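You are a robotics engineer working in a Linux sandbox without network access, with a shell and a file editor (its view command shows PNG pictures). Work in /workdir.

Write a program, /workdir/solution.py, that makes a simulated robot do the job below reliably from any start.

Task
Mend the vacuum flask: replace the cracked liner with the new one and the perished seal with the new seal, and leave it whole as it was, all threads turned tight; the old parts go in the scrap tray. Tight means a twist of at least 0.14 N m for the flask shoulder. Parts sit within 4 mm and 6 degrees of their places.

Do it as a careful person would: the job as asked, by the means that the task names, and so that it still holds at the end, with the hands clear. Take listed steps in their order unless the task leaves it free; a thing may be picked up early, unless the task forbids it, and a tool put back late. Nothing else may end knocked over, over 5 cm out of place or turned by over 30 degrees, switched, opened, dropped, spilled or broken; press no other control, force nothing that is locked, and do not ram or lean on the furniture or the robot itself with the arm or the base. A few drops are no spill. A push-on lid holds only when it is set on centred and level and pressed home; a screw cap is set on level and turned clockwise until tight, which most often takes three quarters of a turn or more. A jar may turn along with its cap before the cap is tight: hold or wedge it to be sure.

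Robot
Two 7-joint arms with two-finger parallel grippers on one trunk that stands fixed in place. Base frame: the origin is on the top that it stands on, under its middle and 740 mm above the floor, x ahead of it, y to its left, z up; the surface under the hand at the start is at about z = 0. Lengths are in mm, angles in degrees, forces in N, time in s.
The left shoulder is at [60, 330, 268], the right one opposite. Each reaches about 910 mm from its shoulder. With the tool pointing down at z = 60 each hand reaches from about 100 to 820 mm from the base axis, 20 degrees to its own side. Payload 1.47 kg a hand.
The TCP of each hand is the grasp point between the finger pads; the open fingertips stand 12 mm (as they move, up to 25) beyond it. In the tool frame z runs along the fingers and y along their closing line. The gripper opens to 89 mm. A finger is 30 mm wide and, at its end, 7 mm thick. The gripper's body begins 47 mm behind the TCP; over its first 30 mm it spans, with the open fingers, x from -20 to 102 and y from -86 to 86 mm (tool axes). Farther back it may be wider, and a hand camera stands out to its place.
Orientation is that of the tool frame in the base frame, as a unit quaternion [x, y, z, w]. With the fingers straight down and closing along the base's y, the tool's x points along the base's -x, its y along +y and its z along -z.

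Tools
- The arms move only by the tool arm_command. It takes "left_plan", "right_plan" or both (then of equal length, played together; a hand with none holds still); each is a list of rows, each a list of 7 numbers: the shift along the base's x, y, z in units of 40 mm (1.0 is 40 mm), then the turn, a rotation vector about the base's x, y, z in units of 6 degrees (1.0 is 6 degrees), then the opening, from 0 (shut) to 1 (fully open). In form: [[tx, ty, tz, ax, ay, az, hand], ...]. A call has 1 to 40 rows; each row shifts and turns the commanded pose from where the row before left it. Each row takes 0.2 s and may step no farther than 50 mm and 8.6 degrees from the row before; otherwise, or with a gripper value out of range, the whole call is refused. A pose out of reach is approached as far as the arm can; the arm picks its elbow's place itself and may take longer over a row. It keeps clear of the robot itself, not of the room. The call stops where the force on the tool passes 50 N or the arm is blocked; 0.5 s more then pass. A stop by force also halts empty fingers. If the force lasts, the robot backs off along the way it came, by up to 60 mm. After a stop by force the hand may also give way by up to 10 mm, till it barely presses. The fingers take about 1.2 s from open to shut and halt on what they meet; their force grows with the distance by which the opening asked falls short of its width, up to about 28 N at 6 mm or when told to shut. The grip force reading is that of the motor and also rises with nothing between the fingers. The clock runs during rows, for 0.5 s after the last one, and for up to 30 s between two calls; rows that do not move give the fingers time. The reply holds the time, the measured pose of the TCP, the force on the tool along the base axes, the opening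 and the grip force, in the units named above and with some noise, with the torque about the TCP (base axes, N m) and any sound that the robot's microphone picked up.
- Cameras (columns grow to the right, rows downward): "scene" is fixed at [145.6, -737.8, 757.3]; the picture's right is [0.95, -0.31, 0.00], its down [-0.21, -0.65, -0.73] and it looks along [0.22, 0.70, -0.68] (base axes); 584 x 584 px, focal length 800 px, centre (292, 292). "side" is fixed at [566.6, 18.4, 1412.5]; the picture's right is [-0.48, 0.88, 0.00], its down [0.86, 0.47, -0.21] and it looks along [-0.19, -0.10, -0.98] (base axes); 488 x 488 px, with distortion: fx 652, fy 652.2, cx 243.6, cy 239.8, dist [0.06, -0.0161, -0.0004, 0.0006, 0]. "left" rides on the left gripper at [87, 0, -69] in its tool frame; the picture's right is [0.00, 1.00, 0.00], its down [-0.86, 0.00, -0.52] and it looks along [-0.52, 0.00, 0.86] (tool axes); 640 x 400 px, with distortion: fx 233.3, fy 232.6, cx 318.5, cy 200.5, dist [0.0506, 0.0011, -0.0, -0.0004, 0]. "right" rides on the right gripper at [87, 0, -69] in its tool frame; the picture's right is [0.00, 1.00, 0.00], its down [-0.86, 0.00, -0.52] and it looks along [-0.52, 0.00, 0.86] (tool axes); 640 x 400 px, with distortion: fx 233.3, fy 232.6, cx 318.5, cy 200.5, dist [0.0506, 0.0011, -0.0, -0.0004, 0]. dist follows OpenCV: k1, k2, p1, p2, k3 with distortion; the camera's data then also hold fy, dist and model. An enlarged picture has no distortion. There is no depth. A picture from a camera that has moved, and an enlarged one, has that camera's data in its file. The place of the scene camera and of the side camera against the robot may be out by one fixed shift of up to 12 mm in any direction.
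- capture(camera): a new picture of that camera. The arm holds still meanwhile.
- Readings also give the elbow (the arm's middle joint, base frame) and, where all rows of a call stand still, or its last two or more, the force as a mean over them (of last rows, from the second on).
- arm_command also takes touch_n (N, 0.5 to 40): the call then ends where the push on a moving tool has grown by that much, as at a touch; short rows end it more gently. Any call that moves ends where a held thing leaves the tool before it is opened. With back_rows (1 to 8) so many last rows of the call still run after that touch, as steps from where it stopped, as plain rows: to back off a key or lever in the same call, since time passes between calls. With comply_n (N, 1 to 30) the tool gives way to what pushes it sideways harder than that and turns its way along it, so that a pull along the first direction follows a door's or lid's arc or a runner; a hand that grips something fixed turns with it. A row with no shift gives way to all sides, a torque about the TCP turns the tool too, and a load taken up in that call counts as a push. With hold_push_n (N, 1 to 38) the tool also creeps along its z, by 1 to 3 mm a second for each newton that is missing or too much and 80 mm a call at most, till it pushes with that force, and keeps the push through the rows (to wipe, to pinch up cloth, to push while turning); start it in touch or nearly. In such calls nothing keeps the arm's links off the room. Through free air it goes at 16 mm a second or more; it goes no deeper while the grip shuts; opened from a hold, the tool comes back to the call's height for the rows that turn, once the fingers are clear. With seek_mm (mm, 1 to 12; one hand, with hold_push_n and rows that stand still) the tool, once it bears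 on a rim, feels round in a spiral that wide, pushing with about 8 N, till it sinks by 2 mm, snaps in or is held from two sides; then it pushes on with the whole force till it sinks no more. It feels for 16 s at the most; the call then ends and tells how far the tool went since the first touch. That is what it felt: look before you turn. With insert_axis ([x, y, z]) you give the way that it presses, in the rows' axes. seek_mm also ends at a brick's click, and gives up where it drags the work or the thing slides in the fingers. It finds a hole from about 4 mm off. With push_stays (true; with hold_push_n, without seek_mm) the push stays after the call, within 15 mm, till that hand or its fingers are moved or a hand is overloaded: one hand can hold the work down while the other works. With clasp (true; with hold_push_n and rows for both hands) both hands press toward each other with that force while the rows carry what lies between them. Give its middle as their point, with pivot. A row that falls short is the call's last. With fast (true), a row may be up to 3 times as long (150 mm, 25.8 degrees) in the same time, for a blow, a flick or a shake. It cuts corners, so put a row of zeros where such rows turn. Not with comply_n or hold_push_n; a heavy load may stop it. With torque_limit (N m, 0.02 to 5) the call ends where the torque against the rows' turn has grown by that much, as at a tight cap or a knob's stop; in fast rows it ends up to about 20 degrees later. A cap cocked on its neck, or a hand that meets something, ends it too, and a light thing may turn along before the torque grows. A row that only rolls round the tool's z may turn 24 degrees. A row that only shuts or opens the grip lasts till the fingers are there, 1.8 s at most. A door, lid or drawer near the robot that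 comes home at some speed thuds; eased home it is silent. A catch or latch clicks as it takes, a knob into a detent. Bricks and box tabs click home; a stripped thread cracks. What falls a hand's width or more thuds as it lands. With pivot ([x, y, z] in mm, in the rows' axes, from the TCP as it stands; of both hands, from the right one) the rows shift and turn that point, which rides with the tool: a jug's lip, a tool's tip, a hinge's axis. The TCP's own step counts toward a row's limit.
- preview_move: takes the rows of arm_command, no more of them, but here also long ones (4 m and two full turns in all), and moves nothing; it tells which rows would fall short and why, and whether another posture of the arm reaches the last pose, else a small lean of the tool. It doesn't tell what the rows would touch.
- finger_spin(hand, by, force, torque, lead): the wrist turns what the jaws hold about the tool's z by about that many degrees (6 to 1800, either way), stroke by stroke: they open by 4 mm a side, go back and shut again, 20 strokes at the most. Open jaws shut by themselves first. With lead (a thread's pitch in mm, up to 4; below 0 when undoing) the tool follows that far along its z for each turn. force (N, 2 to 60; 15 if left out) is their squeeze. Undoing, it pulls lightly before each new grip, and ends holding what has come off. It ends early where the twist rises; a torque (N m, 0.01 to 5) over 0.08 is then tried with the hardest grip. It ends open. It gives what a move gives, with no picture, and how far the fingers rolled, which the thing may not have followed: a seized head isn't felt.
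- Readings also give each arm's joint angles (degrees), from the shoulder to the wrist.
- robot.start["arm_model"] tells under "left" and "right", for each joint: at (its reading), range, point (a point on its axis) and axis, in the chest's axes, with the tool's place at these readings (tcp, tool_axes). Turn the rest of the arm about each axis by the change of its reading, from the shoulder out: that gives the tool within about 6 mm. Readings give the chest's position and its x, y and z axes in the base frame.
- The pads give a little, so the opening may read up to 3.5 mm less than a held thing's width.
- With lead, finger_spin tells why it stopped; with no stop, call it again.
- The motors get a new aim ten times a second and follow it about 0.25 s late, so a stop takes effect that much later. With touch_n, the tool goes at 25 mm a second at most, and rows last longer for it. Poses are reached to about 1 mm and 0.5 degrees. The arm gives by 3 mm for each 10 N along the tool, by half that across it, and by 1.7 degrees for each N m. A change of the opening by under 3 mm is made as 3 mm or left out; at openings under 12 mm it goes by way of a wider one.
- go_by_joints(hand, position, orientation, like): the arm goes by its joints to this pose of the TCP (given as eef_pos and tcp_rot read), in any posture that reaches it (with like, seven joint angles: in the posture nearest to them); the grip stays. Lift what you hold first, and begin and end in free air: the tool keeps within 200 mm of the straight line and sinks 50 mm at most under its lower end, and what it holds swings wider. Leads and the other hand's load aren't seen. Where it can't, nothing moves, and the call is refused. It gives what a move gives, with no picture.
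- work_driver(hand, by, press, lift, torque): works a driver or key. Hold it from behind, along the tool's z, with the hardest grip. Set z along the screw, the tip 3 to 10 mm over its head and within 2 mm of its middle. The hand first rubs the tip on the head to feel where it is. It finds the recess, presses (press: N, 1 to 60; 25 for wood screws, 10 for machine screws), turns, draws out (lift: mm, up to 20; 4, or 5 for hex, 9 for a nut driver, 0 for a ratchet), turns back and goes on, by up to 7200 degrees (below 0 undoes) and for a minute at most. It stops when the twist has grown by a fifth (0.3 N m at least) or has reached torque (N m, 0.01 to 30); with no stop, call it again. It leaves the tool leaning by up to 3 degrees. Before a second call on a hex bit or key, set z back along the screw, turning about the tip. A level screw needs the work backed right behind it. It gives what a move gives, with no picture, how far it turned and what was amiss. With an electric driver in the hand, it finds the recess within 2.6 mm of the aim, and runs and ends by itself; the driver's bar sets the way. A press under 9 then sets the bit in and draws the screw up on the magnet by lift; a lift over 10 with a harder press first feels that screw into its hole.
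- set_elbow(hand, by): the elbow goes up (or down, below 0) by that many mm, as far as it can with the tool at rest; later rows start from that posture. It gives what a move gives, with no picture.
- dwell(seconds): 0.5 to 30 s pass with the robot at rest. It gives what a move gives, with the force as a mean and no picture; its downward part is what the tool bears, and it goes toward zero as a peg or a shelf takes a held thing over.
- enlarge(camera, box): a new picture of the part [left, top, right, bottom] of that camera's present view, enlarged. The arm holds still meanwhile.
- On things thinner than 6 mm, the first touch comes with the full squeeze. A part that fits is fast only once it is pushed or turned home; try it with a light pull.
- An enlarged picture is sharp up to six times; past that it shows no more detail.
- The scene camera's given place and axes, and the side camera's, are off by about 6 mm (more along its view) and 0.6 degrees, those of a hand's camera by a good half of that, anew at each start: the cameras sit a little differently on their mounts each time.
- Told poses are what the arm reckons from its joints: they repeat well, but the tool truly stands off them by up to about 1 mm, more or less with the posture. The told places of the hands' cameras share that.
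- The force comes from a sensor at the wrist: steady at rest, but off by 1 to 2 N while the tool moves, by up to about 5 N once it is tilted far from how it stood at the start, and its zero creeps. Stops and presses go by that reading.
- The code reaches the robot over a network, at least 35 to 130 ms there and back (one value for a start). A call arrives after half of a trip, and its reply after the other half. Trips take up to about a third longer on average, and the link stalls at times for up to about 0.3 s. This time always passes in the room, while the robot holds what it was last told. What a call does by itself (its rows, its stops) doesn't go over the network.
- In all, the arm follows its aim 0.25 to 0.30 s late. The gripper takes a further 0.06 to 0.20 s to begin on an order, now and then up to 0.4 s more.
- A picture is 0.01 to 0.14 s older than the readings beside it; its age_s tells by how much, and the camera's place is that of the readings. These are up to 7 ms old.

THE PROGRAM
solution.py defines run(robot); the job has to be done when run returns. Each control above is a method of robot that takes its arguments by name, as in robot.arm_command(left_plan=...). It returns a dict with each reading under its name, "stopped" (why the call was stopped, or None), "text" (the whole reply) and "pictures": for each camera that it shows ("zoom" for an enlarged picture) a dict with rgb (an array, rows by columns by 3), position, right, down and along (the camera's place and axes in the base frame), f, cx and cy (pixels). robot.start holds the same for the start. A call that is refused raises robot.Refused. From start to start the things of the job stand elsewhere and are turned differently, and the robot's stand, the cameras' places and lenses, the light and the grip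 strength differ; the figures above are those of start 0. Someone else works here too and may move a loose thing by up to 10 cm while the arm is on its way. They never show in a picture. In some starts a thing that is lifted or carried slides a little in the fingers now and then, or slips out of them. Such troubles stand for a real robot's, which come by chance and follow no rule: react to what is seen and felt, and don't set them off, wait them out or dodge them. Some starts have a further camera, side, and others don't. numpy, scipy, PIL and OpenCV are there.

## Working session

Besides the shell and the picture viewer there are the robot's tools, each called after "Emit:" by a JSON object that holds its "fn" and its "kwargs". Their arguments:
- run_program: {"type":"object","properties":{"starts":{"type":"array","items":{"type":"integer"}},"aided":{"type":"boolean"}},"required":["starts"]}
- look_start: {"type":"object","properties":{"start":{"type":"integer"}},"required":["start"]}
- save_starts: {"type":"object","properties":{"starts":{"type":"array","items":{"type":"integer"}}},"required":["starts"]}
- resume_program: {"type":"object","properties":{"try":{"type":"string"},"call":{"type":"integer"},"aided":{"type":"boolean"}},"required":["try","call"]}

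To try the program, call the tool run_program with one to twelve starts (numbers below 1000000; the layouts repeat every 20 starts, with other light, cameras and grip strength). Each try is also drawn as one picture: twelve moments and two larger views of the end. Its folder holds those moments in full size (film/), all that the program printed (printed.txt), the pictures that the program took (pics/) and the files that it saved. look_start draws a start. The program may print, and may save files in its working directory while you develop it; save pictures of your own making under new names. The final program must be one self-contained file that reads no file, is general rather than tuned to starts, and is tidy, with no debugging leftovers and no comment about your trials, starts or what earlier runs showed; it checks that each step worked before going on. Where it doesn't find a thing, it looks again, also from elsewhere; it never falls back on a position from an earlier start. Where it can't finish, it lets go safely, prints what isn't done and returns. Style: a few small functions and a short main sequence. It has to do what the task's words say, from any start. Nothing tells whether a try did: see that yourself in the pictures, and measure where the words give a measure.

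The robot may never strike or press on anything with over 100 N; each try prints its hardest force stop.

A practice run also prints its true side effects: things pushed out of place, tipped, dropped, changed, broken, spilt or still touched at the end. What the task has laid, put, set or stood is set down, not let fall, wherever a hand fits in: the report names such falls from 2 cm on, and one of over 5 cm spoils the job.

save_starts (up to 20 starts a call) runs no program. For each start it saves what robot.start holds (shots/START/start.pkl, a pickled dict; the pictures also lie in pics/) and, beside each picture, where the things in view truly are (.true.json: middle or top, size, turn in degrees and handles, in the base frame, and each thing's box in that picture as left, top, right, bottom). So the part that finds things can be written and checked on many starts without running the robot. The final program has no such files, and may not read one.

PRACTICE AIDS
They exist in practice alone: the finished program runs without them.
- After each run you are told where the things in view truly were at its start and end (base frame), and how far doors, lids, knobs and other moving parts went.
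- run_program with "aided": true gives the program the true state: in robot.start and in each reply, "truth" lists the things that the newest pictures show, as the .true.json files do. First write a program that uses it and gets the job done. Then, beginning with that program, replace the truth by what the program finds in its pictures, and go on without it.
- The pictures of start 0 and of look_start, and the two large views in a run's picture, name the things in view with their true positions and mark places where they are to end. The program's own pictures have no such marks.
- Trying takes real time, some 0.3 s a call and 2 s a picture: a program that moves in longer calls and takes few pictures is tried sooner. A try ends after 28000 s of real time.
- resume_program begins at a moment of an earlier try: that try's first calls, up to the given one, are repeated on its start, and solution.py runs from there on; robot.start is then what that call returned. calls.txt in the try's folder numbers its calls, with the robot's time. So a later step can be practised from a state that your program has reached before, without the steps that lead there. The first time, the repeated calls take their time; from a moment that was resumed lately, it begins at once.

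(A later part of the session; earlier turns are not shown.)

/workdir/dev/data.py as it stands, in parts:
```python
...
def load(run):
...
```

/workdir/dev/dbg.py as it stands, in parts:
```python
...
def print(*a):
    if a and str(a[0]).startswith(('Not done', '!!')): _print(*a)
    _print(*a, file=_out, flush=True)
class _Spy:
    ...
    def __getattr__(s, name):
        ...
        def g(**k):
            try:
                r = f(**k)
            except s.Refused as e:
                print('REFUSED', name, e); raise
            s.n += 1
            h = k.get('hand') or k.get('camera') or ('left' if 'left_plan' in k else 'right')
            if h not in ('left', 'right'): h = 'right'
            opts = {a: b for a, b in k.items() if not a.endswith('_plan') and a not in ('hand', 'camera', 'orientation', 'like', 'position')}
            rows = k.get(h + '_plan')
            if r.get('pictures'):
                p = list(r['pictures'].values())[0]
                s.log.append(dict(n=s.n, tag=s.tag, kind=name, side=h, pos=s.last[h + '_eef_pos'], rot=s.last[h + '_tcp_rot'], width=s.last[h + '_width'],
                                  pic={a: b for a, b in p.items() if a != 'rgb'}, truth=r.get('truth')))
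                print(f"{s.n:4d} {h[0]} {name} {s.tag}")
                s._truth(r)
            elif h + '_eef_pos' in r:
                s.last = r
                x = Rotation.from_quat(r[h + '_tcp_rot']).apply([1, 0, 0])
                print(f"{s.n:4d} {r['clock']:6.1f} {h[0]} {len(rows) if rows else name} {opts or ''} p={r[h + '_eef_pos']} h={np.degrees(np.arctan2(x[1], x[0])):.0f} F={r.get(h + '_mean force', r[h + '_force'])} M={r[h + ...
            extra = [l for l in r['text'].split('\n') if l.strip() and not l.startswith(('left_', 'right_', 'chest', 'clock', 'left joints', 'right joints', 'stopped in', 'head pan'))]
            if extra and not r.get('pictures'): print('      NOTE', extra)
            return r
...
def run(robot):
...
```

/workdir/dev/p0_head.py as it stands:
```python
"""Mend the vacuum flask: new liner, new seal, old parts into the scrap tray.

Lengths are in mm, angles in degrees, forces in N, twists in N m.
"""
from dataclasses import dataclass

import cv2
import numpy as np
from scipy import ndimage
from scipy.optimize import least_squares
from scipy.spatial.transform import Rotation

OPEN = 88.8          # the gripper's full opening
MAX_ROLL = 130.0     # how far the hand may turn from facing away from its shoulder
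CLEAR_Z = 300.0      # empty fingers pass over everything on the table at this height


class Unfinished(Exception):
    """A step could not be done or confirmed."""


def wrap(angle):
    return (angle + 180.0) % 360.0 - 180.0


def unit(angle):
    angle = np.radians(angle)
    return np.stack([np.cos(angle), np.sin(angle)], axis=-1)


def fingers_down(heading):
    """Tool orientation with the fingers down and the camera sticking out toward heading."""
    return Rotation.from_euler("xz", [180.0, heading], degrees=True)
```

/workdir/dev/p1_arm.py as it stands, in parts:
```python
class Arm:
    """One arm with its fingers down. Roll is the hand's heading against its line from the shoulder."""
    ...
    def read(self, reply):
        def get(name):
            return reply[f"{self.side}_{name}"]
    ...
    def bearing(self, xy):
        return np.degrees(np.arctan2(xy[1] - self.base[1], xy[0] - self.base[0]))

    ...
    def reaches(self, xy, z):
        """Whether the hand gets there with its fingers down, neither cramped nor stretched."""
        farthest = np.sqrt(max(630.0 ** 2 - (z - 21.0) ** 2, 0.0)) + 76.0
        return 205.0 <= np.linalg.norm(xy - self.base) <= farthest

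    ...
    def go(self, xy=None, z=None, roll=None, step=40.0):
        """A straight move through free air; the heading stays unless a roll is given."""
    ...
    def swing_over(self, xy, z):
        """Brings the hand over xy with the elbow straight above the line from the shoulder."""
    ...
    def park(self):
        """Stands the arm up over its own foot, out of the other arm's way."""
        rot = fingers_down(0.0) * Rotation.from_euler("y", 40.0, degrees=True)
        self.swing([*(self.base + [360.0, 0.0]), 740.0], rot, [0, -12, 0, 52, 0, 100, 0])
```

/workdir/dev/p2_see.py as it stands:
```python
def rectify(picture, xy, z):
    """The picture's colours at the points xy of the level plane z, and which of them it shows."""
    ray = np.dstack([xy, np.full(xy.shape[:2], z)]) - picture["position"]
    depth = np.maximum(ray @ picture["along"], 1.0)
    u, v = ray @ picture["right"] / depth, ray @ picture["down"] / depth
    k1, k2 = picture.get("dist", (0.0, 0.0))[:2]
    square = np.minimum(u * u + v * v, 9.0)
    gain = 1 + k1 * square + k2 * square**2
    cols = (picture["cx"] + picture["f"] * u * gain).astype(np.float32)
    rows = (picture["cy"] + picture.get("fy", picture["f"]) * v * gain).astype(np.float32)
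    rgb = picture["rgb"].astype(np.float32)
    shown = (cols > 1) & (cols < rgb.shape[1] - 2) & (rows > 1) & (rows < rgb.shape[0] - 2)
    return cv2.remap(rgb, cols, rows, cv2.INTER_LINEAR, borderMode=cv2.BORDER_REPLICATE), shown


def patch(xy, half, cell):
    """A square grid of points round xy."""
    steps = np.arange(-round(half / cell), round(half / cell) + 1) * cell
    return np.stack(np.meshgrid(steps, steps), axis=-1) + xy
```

```bash
cd /workdir; ls runs | tail -30; cat dev/t3.py; cat dev/lay.py; ls shots/0 shots/0/pics; cat shots/0/pics/000_scene.true.json | head -80; nproc; free -g
```

```text
012_start0
013_start0
014_start0
015_start0
016_start0
017_start1
018_start1
019_start1
020_start1
021_start0
021_start1
022_start1
023_start1
024_start1
025_start1
026_start1
027_start1
028_start1
029_start1
030_start0
030_start10
030_start2
030_start3
030_start4
030_start5
030_start6
030_start7
030_start8
030_start9
031_start0
import sys; sys.path.insert(0,'dev'); from data import *
exec(open('dev/p0_head.py').read()+open('dev/p2_see.py').read())
names=['flask cover','flask shoulder','perished seal','cracked liner','flask body','new liner','new seal']
rows=[]
for run in ('runs/030_start6','runs/030_start7','runs/030_start9'):
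    L=load(run)
    for k in (0,-1):
        row=[]
        for n in names:
            l=[l for l in L if l['tag']=='look:'+n and l['kind']=='enlarge'][k]
            xy,top=truth(l,n); half=55 if n=='flask body' else 36
            im,_=rectify(pic(l),patch(xy,half,half/105),top)
            row.append(im)
        rows.append(np.hstack(row))
cv2.imwrite('v/m.png',np.vstack(rows)[...,::-1])
import json,glob,pickle,numpy as np
def lay(i):
    T={}
    for f in glob.glob(f'/workdir/shots/{i}/pics/*.true.json'):
        for t in json.load(open(f))['things']:
            if 'centre' in t: T[t['name']]=t
    return T
if __name__=='__main__':
    for i in range(20):
        T=lay(i); S=pickle.load(open(f'/workdir/shots/{i}/start.pkl','rb'))
        g=lambda n:(tuple(int(v) for v in T[n]['centre'][:2]),int(T[n]['yaw'])) if n in T else None
        print(i,'fl',g('flask shoulder'),'ln',g('new liner'),'se',g('new seal')[0] if g('new seal') else None,'tray',g('scrap tray'),'leaf',g('flask leaflet'),'L',np.round(S['left_eef_pos']).astype(int).tolist(),'R',np.round(S['right_eef_pos']).astype(int).tolist(),[k for k in T if k not in('flask shoulder','new liner','new seal','scrap tray','flask leaflet','flask body','flask cover','liner carton')])
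shots/0:
pics
start.pkl

shots/0/pics:
000_left.json
000_left.png
000_left.true.json
000_right.json
000_right.png
000_right.true.json
000_scene.json
000_scene.png
000_scene.true.json
000_side.json
000_side.png
000_side.true.json
{"time_s": 0.0, "things": [{"name": "flask body", "centre": [357.0, -154.0, 68.0], "size": [146.0, 95.0, 135.0], "yaw": -68.0, "tilt": 0, "foot_top_z": [0.0, 135.0], "handles": [[381.0, -213.0, 74.0]], "box": [254, 320, 353, 413]}, {"name": "new liner", "centre": [419.0, -347.0, 96.0], "size": [78.0, 78.0, 185.0], "yaw": -122.0, "tilt": 0, "foot_top_z": [4.0, 189.0], "box": [385, 387, 475, 530]}, {"name": "new seal", "centre": [169.0, -246.0, 6.0], "size": [44.0, 44.0, 12.0], "yaw": 30.0, "tilt": 0, "foot_top_z": [0.0, 12.0], "box": [146, 475, 188, 516]}, {"name": "flask cover", "centre": [348.0, -131.0, 207.0], "size": [59.0, 59.0, 72.0], "yaw": -68.0, "tilt": 0, "foot_top_z": [171.0, 243.0], "box": [267, 210, 324, 298]}, {"name": "flask shoulder", "centre": [348.0, -131.0, 166.0], "size": [94.0, 94.0, 86.0], "yaw": -68.0, "tilt": 0, "foot_top_z": [123.0, 209.0], "box": [252, 273, 337, 342]}, {"name": "scrap tray", "top": [383.0, 150.0, 4.0], "size": [142.0, 222.0], "yaw": 90.0}, {"name": "scrap tray", "centre": [383.0, 150.0, 18.0], "size": [150.0, 230.0, 35.0], "yaw": -90.0, "tilt": 0, "foot_top_z": [0.0, 35.0], "box": [171, 187, 347, 284]}, {"name": "flask leaflet", "centre": [637.0, 69.0, 133.0], "size": [420.0, 193.0, 265.0], "yaw": -84.0, "tilt": 0, "foot_top_z": [0.0, 265.0], "box": [325, 8, 584, 355]}, {"name": "liner carton", "centre": [419.0, -347.0, 25.0], "size": [90.0, 90.0, 50.0], "yaw": -122.0, "tilt": 0, "foot_top_z": [0.0, 50.0], "box": [370, 446, 472, 563]}]}2
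               total        used        free      shared  buff/cache   available
Mem:               3           0           3           0           0           3
Swap:              0           0           0
```

View /workdir/start0/pics/000_scene.png

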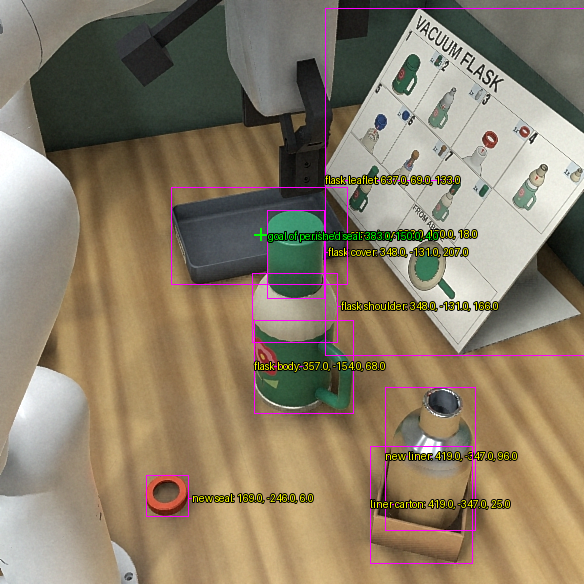

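```bash
cd /workdir; python3 dev/t3.py; cat dev/mont.py; python3 - <<'E'
import sys; sys.path.insert(0,'dev'); from data import *
fs=[]
for s in (0,2,4,7):
    L=load(f'runs/030_start{s}')
    fs+=[l['file'] for l in L if l['tag']=='survey'][:4]
import subprocess
subprocess.run(['python3','dev/mont.py','v/s.png','4','250']+fs)
E
```

```text
import sys,glob
from PIL import Image, ImageDraw
# usage: mont.py out cols height files...
out=sys.argv[1]; cols=int(sys.argv[2]); H=int(sys.argv[3]); fs=sys.argv[4:]
ims=[]
for f in fs:
    m=Image.open(f).convert('RGB'); m=m.resize((int(m.width*H/m.height),H),Image.LANCZOS)
    ImageDraw.Draw(m).text((3,3),'/'.join(f.split('/')[-3:]).replace('/pics',''),fill=(255,255,0)); ims.append(m)
rows=[ims[i:i+cols] for i in range(0,len(ims),cols)]
W=max(sum(m.width for m in r) for r in rows)
M=Image.new('RGB',(W,H*len(rows)))
for j,r in enumerate(rows):
    x=0
    for m in r: M.paste(m,(x,j*H)); x+=m.width
M.save(out)[ WARN:0@0.889] global loadsave.cpp:1063 imwrite_ Unsupported depth image for selected encoder is fallbacked to CV_8U.
```

View /workdir/v/m.png

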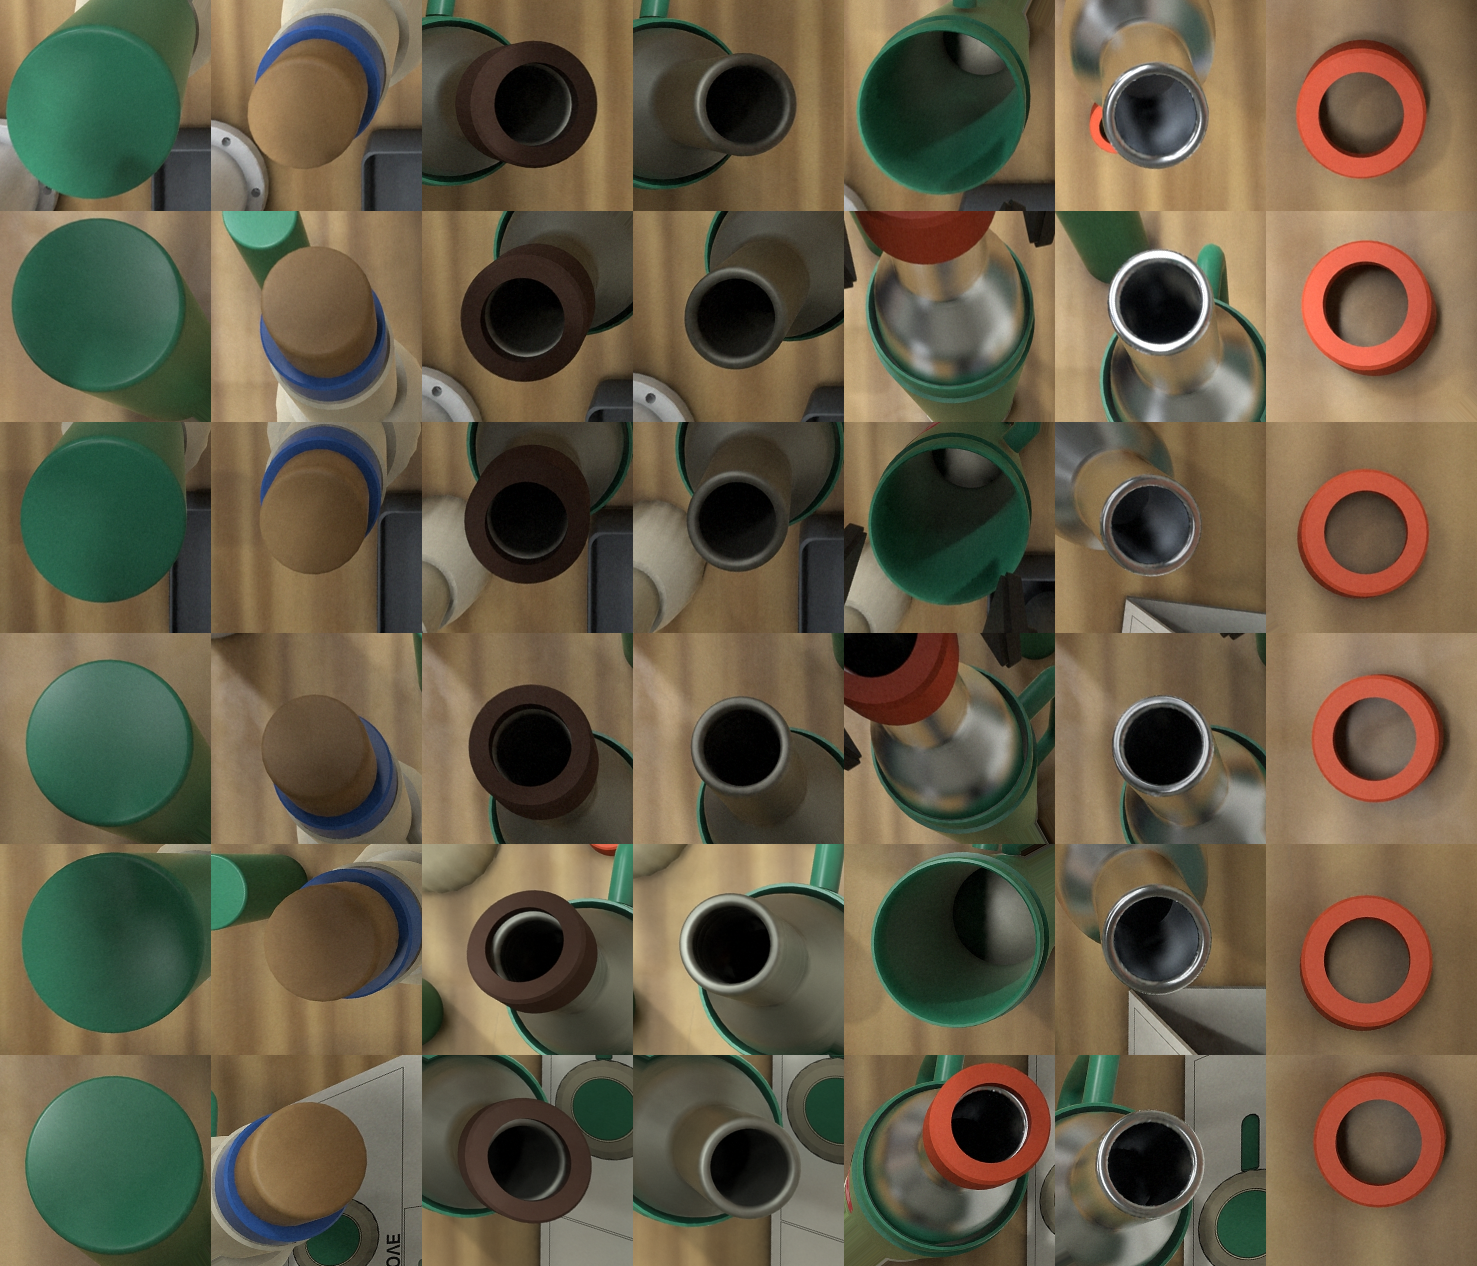

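View /workdir/v/s.png

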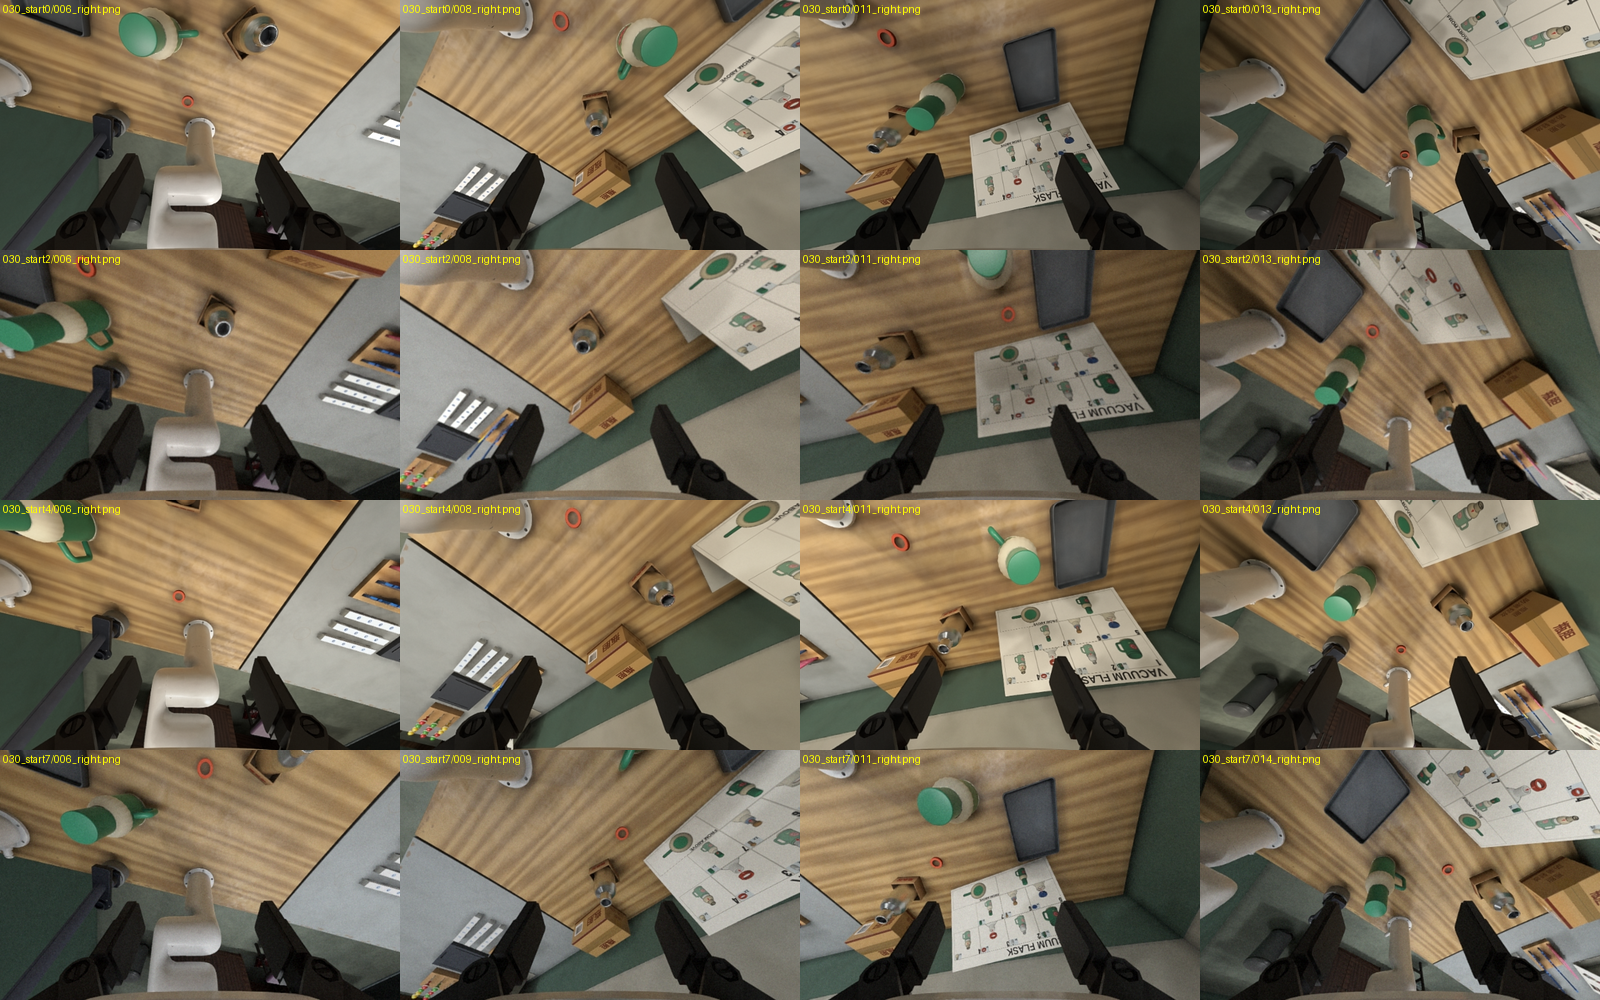

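```bash
cd /workdir; cat > dev/t4.py <<'E'
import sys; sys.path.insert(0,'dev'); from data import *
exec(open('dev/p0_head.py').read()+open('dev/p2_see.py').read())
G=np.stack(np.meshgrid(np.arange(-100,800,4.),np.arange(-750,650,4.)),-1)
rows=[]
for s in (0,3,5,8):
    L=load(f'runs/030_start{s}')
    row=[]; cover=0
    for l in [l for l in L if l['tag']=='survey' and l['side']=='right'][:4]:
        p=pic(l); p['rgb']=p['rgb'][:240]
        im,sh=rectify(p,G,0); row.append((im*sh[...,None]).transpose(1,0,2)[::-1,::-1]); cover=cover+sh
    row.append(np.dstack([cover*60.]*3).transpose(1,0,2)[::-1,::-1])
    rows.append(np.hstack(row))
cv2.imwrite('v/m.png',np.vstack(rows)[...,::-1].astype(np.uint8))
E
python3 dev/t4.py; python3 dev/lay.py | cut -c1-200
```

```text
0 fl ((348, -131), -68) ln ((419, -347), -122) se (169, -246) tray ((383, 150), -90) leaf ((637, 69), -84) L [379, 98, 416] R [292, -262, 432] []
1 fl ((231, -65), -86) ln ((427, -298), -123) se (451, -11) tray None leaf None L [343, 188, 454] R [371, -125, 390] []
2 fl ((198, 70), -130) ln ((327, -299), -99) se (323, 84) tray ((283, 250), -90) leaf None L [334, 365, 434] R [321, 16, 473] []
3 fl ((324, -131), -90) ln ((389, -311), -119) se (534, -229) tray ((383, 150), -90) leaf ((630, 102), -94) L [387, 54, 435] R [329, -212, 397] []
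4 fl ((304, 108), -149) ln ((475, -156), -82) se (188, -211) tray ((333, 300), -90) leaf ((587, 203), -93) L [339, 315, 397] R [391, -6, 396] []
5 fl ((121, -15), -96) ln ((255, -245), -117) se (370, -31) tray ((283, 250), -90) leaf ((543, 111), -95) L [314, 234, 435] R [376, -107, 447] []
6 fl ((239, 117), -106) ln ((332, -186), -92) se (325, -58) tray None leaf None L [350, 494, 455] R [320, 24, 473] []
7 fl ((249, -40), -69) ln ((497, -381), -103) se (424, -229) tray ((383, 150), -90) leaf ((634, -16), -83) L [379, 99, 426] R [335, -203, 450] []
8 fl ((377, 18), -145) ln ((368, -280), -68) se (426, -170) tray ((383, 250), -90) leaf None L [334, 203, 435] R [384, -75, 439] []
9 fl ((431, 96), -90) ln ((518, -179), -114) se (406, -49) tray None leaf None L [310, 239, 448] R [390, -30, 422] []
10 fl ((298, 96), -48) ln ((474, -163), -120) se (476, 110) tray ((383, 350), -90) leaf ((635, 298), -85) L [394, 462, 421] R [392, -12, 423] []
11 fl ((387, -198), -94) ln ((519, -374), -52) se (393, -413) tray ((383, 150), -90) leaf None L [318, 35, 409] R [330, -325, 408] []
12 fl ((357, -56), -110) ln ((530, -273), -89) se (374, -228) tray ((383, 250), -90) leaf ((642, 239), -84) L [369, 133, 429] R [347, -182, 450] []
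13 fl ((268, -32), -109) ln ((516, -141), -79) se (334, 80) tray ((383, 300), -90) leaf None L [345, 185, 410] R [373, -117, 422] []
14 fl ((375, -120), -39) ln ((391, -330), -80) se (233, -150) tray ((333, 200), -90) leaf ((560, 206), -90) L [378, 100, 377] R [343, -188, 422] []
15 fl ((262, -9), -65) ln ((420, -300), -127) se (315, -181) tray None leaf None L [333, 205, 454] R [374, -116, 398] []
16 fl ((309, -33), -105) ln ((546, -155), -89) se (408, -263) tray None leaf None L [405, 225, 459] R [359, -156, 422] []
17 fl ((297, 25), -154) ln ((439, -234), -73) se (230, -160) tray ((333, 250), -90) leaf ((574, 108), -92) L [318, 229, 394] R [385, -69, 480] []
18 fl ((359, -79), -89) ln ((510, -203), -65) se (415, -320) tray None leaf None L [383, 80, 456] R [343, -189, 450] []
19 fl ((372, -82), -85) ln ((275, -258), -90) se (256, 4) tray None leaf ((530, 234), -92) L [373, 121, 450] R [360, -154, 447] []
```

View /workdir/v/m.png

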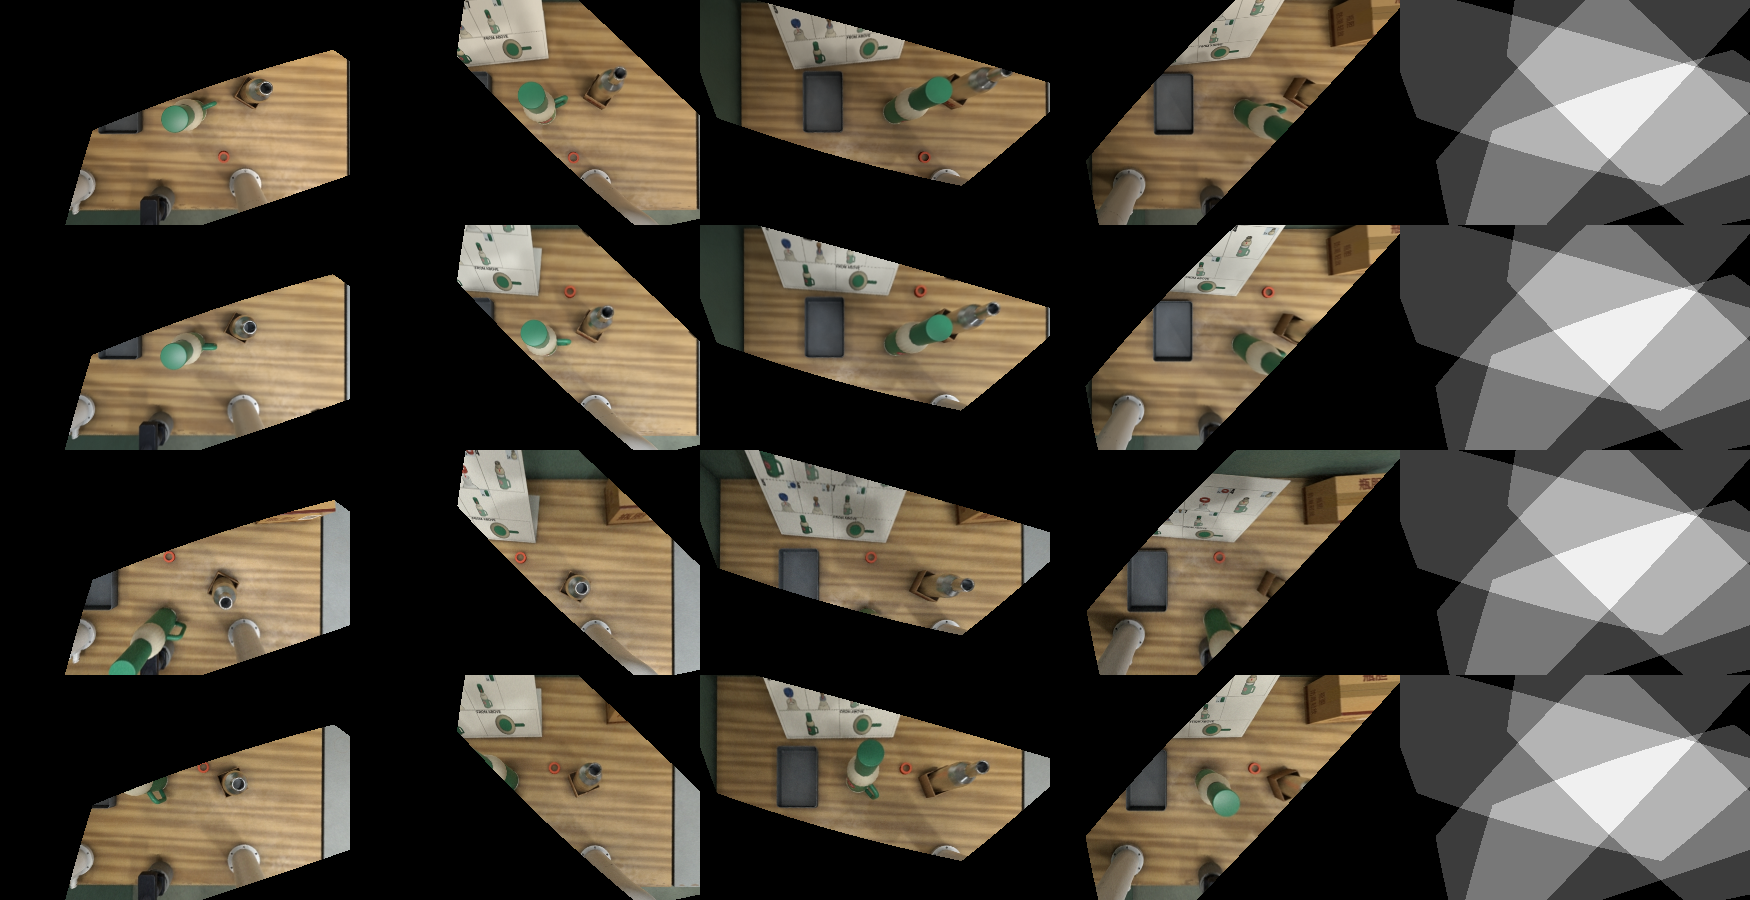

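```bash
cd /workdir; cat > dev/t5.py <<'E'
import sys; sys.path.insert(0,'dev'); from data import *
exec(open('dev/p0_head.py').read()+open('dev/p2_see.py').read())
np.set_printoptions(precision=2,suppress=True,linewidth=200)
for s in (0,2,3,4,5,6,7,8,9,10):
    L=load(f'runs/030_start{s}')
    S=[l for l in L if l['tag']=='survey' and l['side']=='right'][:4]
    l0=S[-1]
    out={}
    for l in S:
        p=pic(l); med=np.median(p['rgb'][:240].reshape(-1,3),0)
        for n,r0,r1,z in (('flask cover',0,22,243),('new seal',16,20,12),('new liner',0,11,189),('tray',0,50,4)):
            xy=np.array(l0['T'][n]['top' if n=='tray' else 'centre'][:2],float)
            g=patch(xy,r1,1.); im,sh=rectify(p,g,z); d=np.linalg.norm(g-xy,axis=-1); m=(d>=r0)&(d<=r1)
            if sh[m].all():
                c=np.median(im[m],0); out.setdefault(n,[]).append((c,med))
        out.setdefault('med',[]).append((med,med))
    print(s)
    for n,v in out.items():
        print('  ',n.ljust(12),' | '.join(f"{(c[0]-c[1])/(c[0]+c[1]+10):5.2f} {(c[2]-c[1])/(c[2]+c[1]+10):5.2f} {c.sum()/m.sum():4.2f}" for c,m in v))
E
python3 dev/t5.py
```

```text
0
   flask cover  -0.19 -0.10 0.96 | -0.34 -0.15 0.68 | -0.37 -0.15 0.97 | -0.21 -0.11 1.14
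   new seal      0.29 -0.14 0.91 |  0.36 -0.15 0.82 |  0.36 -0.15 1.01 |  0.23 -0.17 0.82
   new liner    -0.02  0.01 0.24 | -0.01  0.00 0.30 | -0.02  0.01 0.30 |  0.03 -0.07 0.25
   med           0.09 -0.17 1.00 |  0.09 -0.14 1.00 |  0.10 -0.16 1.00 |  0.10 -0.14 1.00
   tray         -0.01  0.00 0.75 | -0.00 -0.00 0.80
2
   new seal      0.31 -0.17 0.89 |  0.26 -0.16 0.89 |  0.32 -0.13 1.15
   new liner    -0.00  0.01 0.29 | -0.01  0.02 0.23 | -0.03  0.01 0.40 |  0.04 -0.10 0.29
   med           0.09 -0.17 1.00 |  0.09 -0.14 1.00 |  0.11 -0.14 1.00 |  0.08 -0.12 1.00
   tray         -0.01  0.01 0.74 | -0.01  0.01 0.85
   flask cover  -0.33 -0.14 1.22
3
   flask cover  -0.18 -0.07 1.04 | -0.33 -0.12 0.70 | -0.36 -0.13 0.94 | -0.22 -0.09 1.07
   new liner    -0.04  0.04 0.33 | -0.03  0.04 0.34 | -0.04  0.04 0.38 |  0.01 -0.05 0.24
   med           0.08 -0.15 1.00 |  0.06 -0.12 1.00 |  0.08 -0.13 1.00 |  0.09 -0.12 1.00
   new seal      0.27 -0.17 0.64 |  0.31 -0.15 0.94 |  0.19 -0.15 0.97
   tray         -0.03  0.03 0.75 | -0.02  0.02 0.81
4
   new seal      0.33 -0.16 0.89 |  0.34 -0.16 0.90 |  0.36 -0.17 0.97 |  0.30 -0.16 1.02
   med           0.08 -0.18 1.00 |  0.09 -0.16 1.00 |  0.09 -0.18 1.00 |  0.10 -0.15 1.00
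   new liner     0.01 -0.01 0.50 | -0.00 -0.02 0.50 | -0.00 -0.00 0.66
   flask cover  -0.31 -0.15 0.93 | -0.24 -0.13 1.22
   tray         -0.00 -0.01 0.68
5
   flask cover  -0.38 -0.13 0.87 |  0.06 -0.09 0.29
   new seal      0.35 -0.14 0.96 |  0.24 -0.16 0.77 |  0.29 -0.16 0.83 |  0.29 -0.13 1.01
   new liner    -0.02  0.03 0.29 | -0.03  0.03 0.58 | -0.03  0.04 0.41 |  0.03 -0.04 1.19
   med           0.07 -0.15 1.00 |  0.06 -0.13 1.00 |  0.09 -0.13 1.00 |  0.08 -0.11 1.00
   tray         -0.03  0.02 0.80 | -0.03  0.02 0.86
6
   new seal      0.33 -0.13 0.98 |  0.34 -0.14 0.95 |  0.33 -0.13 0.89 |  0.32 -0.12 0.99
   new liner    -0.03  0.03 0.49 | -0.03  0.03 0.97 | -0.03  0.03 0.45 | -0.04  0.03 0.49
   med           0.06 -0.14 1.00 |  0.08 -0.13 1.00 |  0.08 -0.14 1.00 |  0.08 -0.13 1.00
   flask cover  -0.19 -0.07 1.27 | -0.33 -0.11 1.17
   tray         -0.03  0.03 0.65
7
   flask cover  -0.35 -0.12 0.81 | -0.33 -0.12 0.95 | -0.30 -0.11 0.98
   new seal      0.34 -0.15 0.89 |  0.30 -0.16 0.77 |  0.29 -0.16 1.14 |  0.25 -0.13 1.12
   med           0.07 -0.15 1.00 |  0.06 -0.12 1.00 |  0.08 -0.14 1.00 |  0.08 -0.13 1.00
   new liner    -0.03  0.03 0.44 | -0.03  0.03 0.30 |  0.02 -0.01 0.49
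   tray         -0.02  0.02 0.73 | -0.02  0.02 0.77
8
   new liner    -0.01  0.02 0.54 | -0.02  0.01 0.29 | -0.03  0.02 0.42 |  0.03 -0.10 0.22
   med           0.08 -0.16 1.00 |  0.07 -0.13 1.00 |  0.09 -0.16 1.00 |  0.09 -0.14 1.00
   new seal      0.34 -0.18 0.78 |  0.30 -0.18 1.00 |  0.27 -0.15 1.08
   flask cover  -0.35 -0.15 0.65 | -0.19 -0.09 1.17
   tray         -0.02  0.01 0.72
9
   med           0.07 -0.15 1.00 |  0.06 -0.14 1.00 |  0.09 -0.16 1.00 |  0.08 -0.14 1.00
   new seal      0.22 -0.18 0.63 |  0.28 -0.17 0.80 |  0.28 -0.13 0.95
   new liner    -0.02  0.02 0.35 | -0.04  0.01 0.44 | -0.04  0.01 0.36
   flask cover  -0.36 -0.15 0.61 | -0.16 -0.06 1.34
   tray         -0.03  0.02 0.60
10
   med           0.10 -0.16 1.00 |  0.10 -0.16 1.00 |  0.11 -0.17 1.00 |  0.12 -0.17 1.00
   new liner     0.07 -0.01 0.31 |  0.02 -0.01 0.43 |  0.01 -0.01 0.41
   flask cover  -0.28 -0.14 0.95 | -0.27 -0.13 1.13
   new seal      0.36 -0.20 0.80 |  0.35 -0.16 1.04
   tray          0.01 -0.01 0.59
```

```bash
cd /workdir; cat > dev/p2_see.py <<'E'
@dataclass(eq=False)
class Part:
    """A round, upright part: its shape, its look from above and where it stands now."""
    name: str
    height: float
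    radius: float
    width: float         # between the fingers
    depth: float         # of the grasp point under the part's top
    rings: tuple         # radii of the round edges of its top
    tint: tuple          # a colour, and the radii between which it shows
    foot: float          # height of its underside
    xy: np.ndarray = None

    @property
    def top(self):
        return self.foot + self.height

    @property
    def grasp(self):
        return self.top - self.depth


def patch(xy, half, cell):
    """A square grid of points round xy."""
    steps = np.arange(-round(half / cell), round(half / cell) + 1) * cell
    return np.stack(np.meshgrid(steps, steps), axis=-1) + xy


def rectify(picture, xy, z):
    """The picture's colours at the points xy of the level plane z, and which of them it shows."""
    ray = np.dstack([xy, np.full(xy.shape[:2], z)]) - picture["position"]
    depth = np.maximum(ray @ picture["along"], 1.0)
    u, v = ray @ picture["right"] / depth, ray @ picture["down"] / depth
    k1, k2 = picture.get("dist", (0.0, 0.0))[:2]
    square = np.minimum(u * u + v * v, 9.0)
    gain = 1 + k1 * square + k2 * square**2
    cols = (picture["cx"] + picture["f"] * u * gain).astype(np.float32)
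    rows = (picture["cy"] + picture.get("fy", picture["f"]) * v * gain).astype(np.float32)
    rgb = picture["rgb"].astype(np.float32)
    shown = (cols > 1) & (cols < rgb.shape[1] - 2) & (rows > 1) & (rows < rgb.shape[0] - 2)
    return cv2.remap(rgb, cols, rows, cv2.INTER_LINEAR, borderMode=cv2.BORDER_REPLICATE), shown


def tinted(rgb, colour):
    """Where the picture has this colour, whatever the light."""
    r, g, b = np.moveaxis(rgb, -1, 0)
    redder, bluer = (r - g) / (r + g + 10), (b - g) / (b + g + 10)
    return {"green": (redder < -0.08) & (bluer < 0.05), "red": redder > 0.2, "blue": bluer > 0.12,
            "brown": (redder > 0.06) & (bluer > -0.13), "wood": (redder > 0.03) & (bluer < -0.11),
            "grey": (abs(redder) < 0.07) & (abs(bluer) < 0.08)}[colour]


def edges(rgb, shown):
    """Edge directions as complex numbers of twice the angle, of size 1 where an edge is clear."""
    smooth = cv2.GaussianBlur(np.log(rgb + 20), (0, 0), 0.8)
    slope = np.gradient(smooth, axis=1) + 1j * np.gradient(smooth, axis=0)
    return shown * (slope**2).sum(axis=-1) / ((abs(slope)**2).sum(axis=-1) + 0.004)


def likeness(picture, part, grid):
    """From 0 to 1: how much the picture looks as if the part stood at each point of the grid."""
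    cell = grid[0, 1, 0] - grid[0, 0, 0]
    rgb, shown = rectify(picture, grid, part.top)
    offset = patch(0, max(*part.rings, part.tint[2]) + 2 * cell, cell) @ [1, 1j]
    rings = sum(np.exp(-((abs(offset) - radius) / cell) ** 2) for radius in part.rings)
    roundness = fftconvolve(edges(rgb, shown), rings * np.exp(-2j * np.angle(offset)) / rings.sum(), "same")
    colour, inner, outer = part.tint
    band = (abs(offset) >= inner) & (abs(offset) <= outer)
    coloured = fftconvolve(tinted(rgb, colour) * shown, band / band.sum(), "same")
    return np.maximum(roundness.real, 0) * np.clip(2 * coloured, 0, 1)


def peak(score, grid):
    best = np.unravel_index(np.argmax(score), score.shape)
    return grid[best], score[best]


def axis_of(picture, part, guess):
    """The point near the guess round which the edges of the part's top run most evenly."""
    radii = np.arange(min(part.rings) - 2, max(part.rings) + 2.5, 0.15)
    spokes = radii[:, None] * unit(np.arange(0, 360, 4.0))[:, None]

    def unevenness(shift):
        rgb, shown = rectify(picture, guess + shift + spokes, part.top)
        slope = ndimage.gaussian_filter1d(np.log(rgb + 20), 2.5, axis=1, order=1)
        strength = np.tanh(np.linalg.norm(slope, axis=-1) / 0.08)[shown.all(axis=1)]
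        return -np.mean(strength.mean(axis=0) ** 3)
    start = np.array([[-0.5, -0.5], [0.5, -0.5], [0.0, 0.5]])
    return guess + minimize(unevenness, start[0], method="Nelder-Mead", options={"initial_simplex": start, "xatol": 0.03}).x


def find_tray(pictures):
    """Middle and direction of the dark grey rectangle that stands out most from the table."""
    votes, views = np.zeros((2, *GRID.shape[:2]))
    for picture in pictures:
        rgb, shown = rectify(picture, GRID, 20.0)
        light = rgb.sum(axis=-1) / np.median(rgb.sum(axis=-1)[shown & tinted(rgb, "wood")])
        votes += shown & tinted(rgb, "grey") & (light > 0.15) & (light < 0.9)
        views += shown
    found = []
    for angle in range(0, 180, 5):
        offset = patch(0, 170, CELL)
        outside = np.maximum(abs(offset @ unit(angle)) - TRAY[0], abs(offset @ unit(angle + 90)) - TRAY[1])
        inside, round_it = outside < 0, (outside >= 0) & (outside < 25)
        shape = inside / inside.sum() - round_it / round_it.sum()
        found.append((*peak(fftconvolve(votes / np.maximum(views, 1), shape, "same"), GRID), angle))
    xy, score, angle = max(found, key=lambda tray: tray[1])
    return xy, angle, score


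E
python3 - <<'E'
import re
p='/workdir/dev/p0_head.py'; s=open(p).read()
s=s.replace("from scipy.optimize import least_squares\n","from scipy.optimize import minimize\nfrom scipy.signal import fftconvolve\n")
s=s.replace("CLEAR_Z = 300.0      # empty fingers pass over everything on the table at this height\n","""CLEAR_Z = 300.0      # empty fingers pass over everything on the table at this height
PITCH = 3.0          # of the shoulder's thread
TRAY = (115.0, 75.0)  # half its length and half its width
CELL = 5.0
GRID = np.stack(np.meshgrid(np.arange(-100, 800, CELL), np.arange(-750, 650, CELL)), axis=-1)
""")
open(p,'w').write(s)
E
cat > dev/t6.py <<'E'
import sys,time; sys.path.insert(0,'dev'); from data import *
exec(open('dev/p0_head.py').read()+open('dev/p2_see.py').read())
np.set_printoptions(precision=1,suppress=True,linewidth=200)
P=[Part("flask cover", 72, 30, 59, 25,(29.5,),('green',0,26),171),Part("new seal", 12, 22, 44, -13,(14,22),('red',15,21),0),Part("new liner", 185, 39, 36, 6,(14,17.5),('grey',0,12),4)]
G=patch([350,-50],450,2.)
for s in (0,2,3,4,5,6,7,8,9,10):
    L=load(f'runs/030_start{s}')
    S=[l for l in L if l['tag']=='survey' and l['side']=='right'][:4]
    l0=S[-1]; pics=[pic(l) for l in S]; t0=time.time()
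    o=f'{s} '
    for p in P:
        sc=[ndimage.maximum_filter(likeness(q,p,G),5) for q in pics]
        tot=sum(sc); xy,v=peak(tot,G); t=np.array(l0['T'][p.name]['centre'][:2])
        i=np.unravel_index(np.argmax(tot),tot.shape)
        xy2,v2=peak(tot*(np.linalg.norm(G-t,axis=-1)>30),G)
        o+=f"| {p.name[-5:]} {xy-t} {v:.2f} ({' '.join(f'{a[i]:.2f}' for a in sc)}) 2nd {v2:.2f} "
    xy,a,v=find_tray(pics)
    print(o,'tray',xy-l0['T']['tray']['top'][:2],a,round(v,2),round(time.time()-t0,1))
E
python3 dev/t6.py
```

```text
0 | cover [ 2. -1.] 3.06 (0.77 0.81 0.75 0.73) 2nd 0.55 |  seal [ 3. -2.] 2.92 (0.70 0.77 0.76 0.69) 2nd 0.41 | liner [-1.  1.] 2.32 (0.78 0.69 0.69 0.16) 2nd 0.58  tray [2. 5.] 5 0.85 0.5
2 | cover [ 0. -6.] 1.57 (0.51 0.00 0.33 0.73) 2nd 0.54 |  seal [ 1. -8.] 2.16 (0.77 0.00 0.70 0.69) 2nd 0.68 | liner [-1. -1.] 2.30 (0.76 0.70 0.69 0.15) 2nd 0.74  tray [12.  0.] 0 0.81 0.5
3 | cover [-4.  1.] 2.34 (0.68 0.66 0.66 0.34) 2nd 0.49 |  seal [-10.   3.] 2.09 (0.00 0.67 0.70 0.72) 2nd 0.23 | liner [-1.  3.] 2.22 (0.75 0.67 0.64 0.17) 2nd 0.63  tray [-3.  0.] 175 0.83 0.5
4 | cover [-4. -6.] 1.55 (0.00 0.00 0.78 0.77) 2nd 0.46 |  seal [-4. -3.] 2.92 (0.73 0.79 0.75 0.65) 2nd 0.50 | liner [-5. -4.] 1.94 (0.00 0.60 0.63 0.71) 2nd 0.60  tray [7. 5.] 0 0.82 0.5
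5 | cover [ 3. -1.] 0.80 (0.77 0.00 0.00 0.03) 2nd 0.47 |  seal [-4. -1.] 2.94 (0.79 0.77 0.71 0.67) 2nd 0.65 | liner [-1.  3.] 2.74 (0.82 0.70 0.71 0.51) 2nd 0.66  tray [-3.  0.] 175 0.81 0.5
6 | cover [-1. -3.] 1.47 (0.00 0.00 0.63 0.84) 2nd 0.59 |  seal [-1. -2.] 2.95 (0.77 0.79 0.73 0.67) 2nd 0.28 | liner [-2. -4.] 2.83 (0.78 0.53 0.73 0.80) 2nd 0.64  tray [7. 5.] 5 0.73 0.5
7 | cover [-1. -2.] 2.31 (0.82 0.00 0.76 0.73) 2nd 0.43 |  seal [-2.  1.] 2.94 (0.77 0.76 0.72 0.69) 2nd 0.23 | liner [-3.  5.] 2.12 (0.01 0.70 0.68 0.73) 2nd 0.71  tray [-3.  0.] 5 0.79 0.5
8 | cover [-5.  0.] 1.55 (0.00 0.00 0.79 0.76) 2nd 0.46 |  seal [-2.  0.] 2.83 (0.66 0.76 0.73 0.68) 2nd 0.21 | liner [-4. -2.] 2.16 (0.72 0.65 0.75 0.05) 2nd 0.71  tray [2. 5.] 175 0.84 0.5
9 | cover [1. 0.] 1.50 (0.00 0.00 0.73 0.77) 2nd 0.44 |  seal [0. 3.] 2.36 (0.14 0.77 0.72 0.72) 2nd 0.30 | liner [4. 1.] 2.14 (0.00 0.70 0.69 0.75) 2nd 0.65  tray [ 2. 10.] 175 0.77 0.5
10 | cover [-2.  0.] 1.59 (0.00 0.00 0.80 0.80) 2nd 0.34 |  seal [0. 0.] 2.01 (0.00 0.58 0.70 0.74) 2nd 0.46 | liner [0. 1.] 1.98 (0.00 0.63 0.66 0.68) 2nd 0.58  tray [2. 5.] 5 0.79 0.5
```

```bash
cd /workdir; cp dev/p3_job.py dev/p3_old.py; python3 - <<'E'
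import pickle
S=pickle.load(open('/workdir/shots/3/start.pkl','rb'))
print(S.keys()); print({k:v for k,v in S['pictures']['right'].items() if k!='rgb'})
import sys; sys.path.insert(0,'dev'); from data import *
L=load('runs/030_start6'); l=[l for l in L if l['kind']=='enlarge'][0]; print(l['pic'], pic(l)['rgb'].shape)
E
cat > dev/e2.py <<'E'


def run(robot):
    right, left = Arm(robot, 'right'), Arm(robot, 'left')
    arm = right
    left.park()
    arm.swing_over(np.array([330., -230.]), 450)
    pics = []
    for xy, rolls in (((350, -230), (-90, 90)), ((330, 70), (90, -90))):
        xy = np.array(xy, float)
        out = np.clip(np.linalg.norm(xy - arm.base), 280, 500); b = arm.bearing(xy)
        for roll in rolls:
            arm.go(arm.base + out * unit(b) + 60 * unit(b + roll), 450, roll, step=48)
            robot.tag = 'survey'
            pics.append(robot.capture(camera='right')['pictures']['right'])
    P = [Part("flask cover", 72, 30, 59, 25, (29.5,), ('green', 0, 26), 171), Part("new liner", 185, 39, 36, 6, (14, 17.5), ('grey', 0, 12), 4), Part("new seal", 12, 22, 44, -13, (14, 22), ('red', 15, 21), 0)]
    G = patch([350, -50], 450, 2.)
    for p in P:
        p.xy, v = peak(sum(ndimage.maximum_filter(likeness(q, p, G), 5) ** 2 for q in pics), G)
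        print('COARSE', p.name, p.xy, round(v, 2), robot.T[p.name]['centre'])
    for p, zs in zip(P, ((370, 450), (290, 400), (290, 400))):
        for z in zs:
            for roll in ((-100, -35, 35, 100) if z == zs[0] else (100, 0, -100)):
                h = arm.bearing(p.xy) + roll
                tcp = p.xy - 87 * unit(h); r = wrap(h - arm.bearing(tcp))
                pts = tcp + np.array([(102, 0), (0, 86), (0, -86), (-55, 0)]) @ np.array([unit(h), unit(h + 90)])
                if abs(r) > 130 or not arm.reaches(tcp, z) or np.linalg.norm(pts, axis=-1).min() < 80 or np.linalg.norm(pts - left.base, axis=-1).min() < 140:
                    continue
                try:
                    arm.go(tcp, z, r, step=45)
                except Unfinished as e:
                    print('!! ', e); continue
                robot.tag = 'nadir:' + p.name
                q = robot.enlarge(camera='right', box=[222, 0, 414, 120])['pictures']['zoom']
                g = patch(p.xy, 50, 0.5)
                xy, v = peak(likeness(q, p, g), g)
                fine = axis_of(q, p, xy)
                print('NADIR', p.name, z, round(h), np.round(fine, 2).tolist(), xy, round(v, 2), robot.T[p.name]['centre'])
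E
cat > dev/x.sh <<'E'
#!/bin/bash
cd /workdir; cat dev/p0_head.py dev/p1_arm.py dev/p2_see.py ${2:-dev/p3_job.py} ${1:-dev/e2.py} dev/dbg.py > solution.py
E
cat > dev/b.sh <<'E'
#!/bin/bash
cd /workdir; cat dev/p0_head.py dev/p1_arm.py dev/p2_see.py dev/p3_job.py dev/dbg.py > solution.py
E
dev/x.sh dev/e2.py /dev/null; python3 -c "import solution"; rm -f log.txt
```

```text
dict_keys(['stopped', 'text', 'clock', 'left_eef_pos', 'left_tcp_rot', 'left_force', 'left_moment', 'left_width', 'left_grip_force', 'left_joint angles', 'left_elbow', 'right_eef_pos', 'right_tcp_rot', 'right_force', 'right_moment', 'right_width', 'right_grip_force', 'right_joint angles', 'right_elbow', 'chest position', 'chest axes', 'pictures', 'arm_model'])
{'position': array([ 241.8, -211.7,  465.7]), 'right': array([9.e-04, 1.e+00, 3.e-04]), 'down': array([ 0.8554, -0.0009,  0.5179]), 'along': array([ 5.179e-01, -2.000e-04, -8.554e-01]), 'f': 233.3, 'cx': 318.5, 'cy': 200.5, 'fy': 232.6, 'dist': array([ 0.0506,  0.0011, -0.    , -0.0004,  0.    ]), 'model': 'radial', 'age_s': 0.047}
{'position': array([279.7,  41.3, 372.3]), 'right': array([-0.8804, -0.4743, -0.0016]), 'down': array([-0.407 ,  0.7537,  0.516 ]), 'along': array([-0.2436,  0.455 , -0.8565]), 'f': 696.8, 'cx': 321.2, 'cy': 168.6, 'age_s': 0.031} (397, 640, 3)
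```

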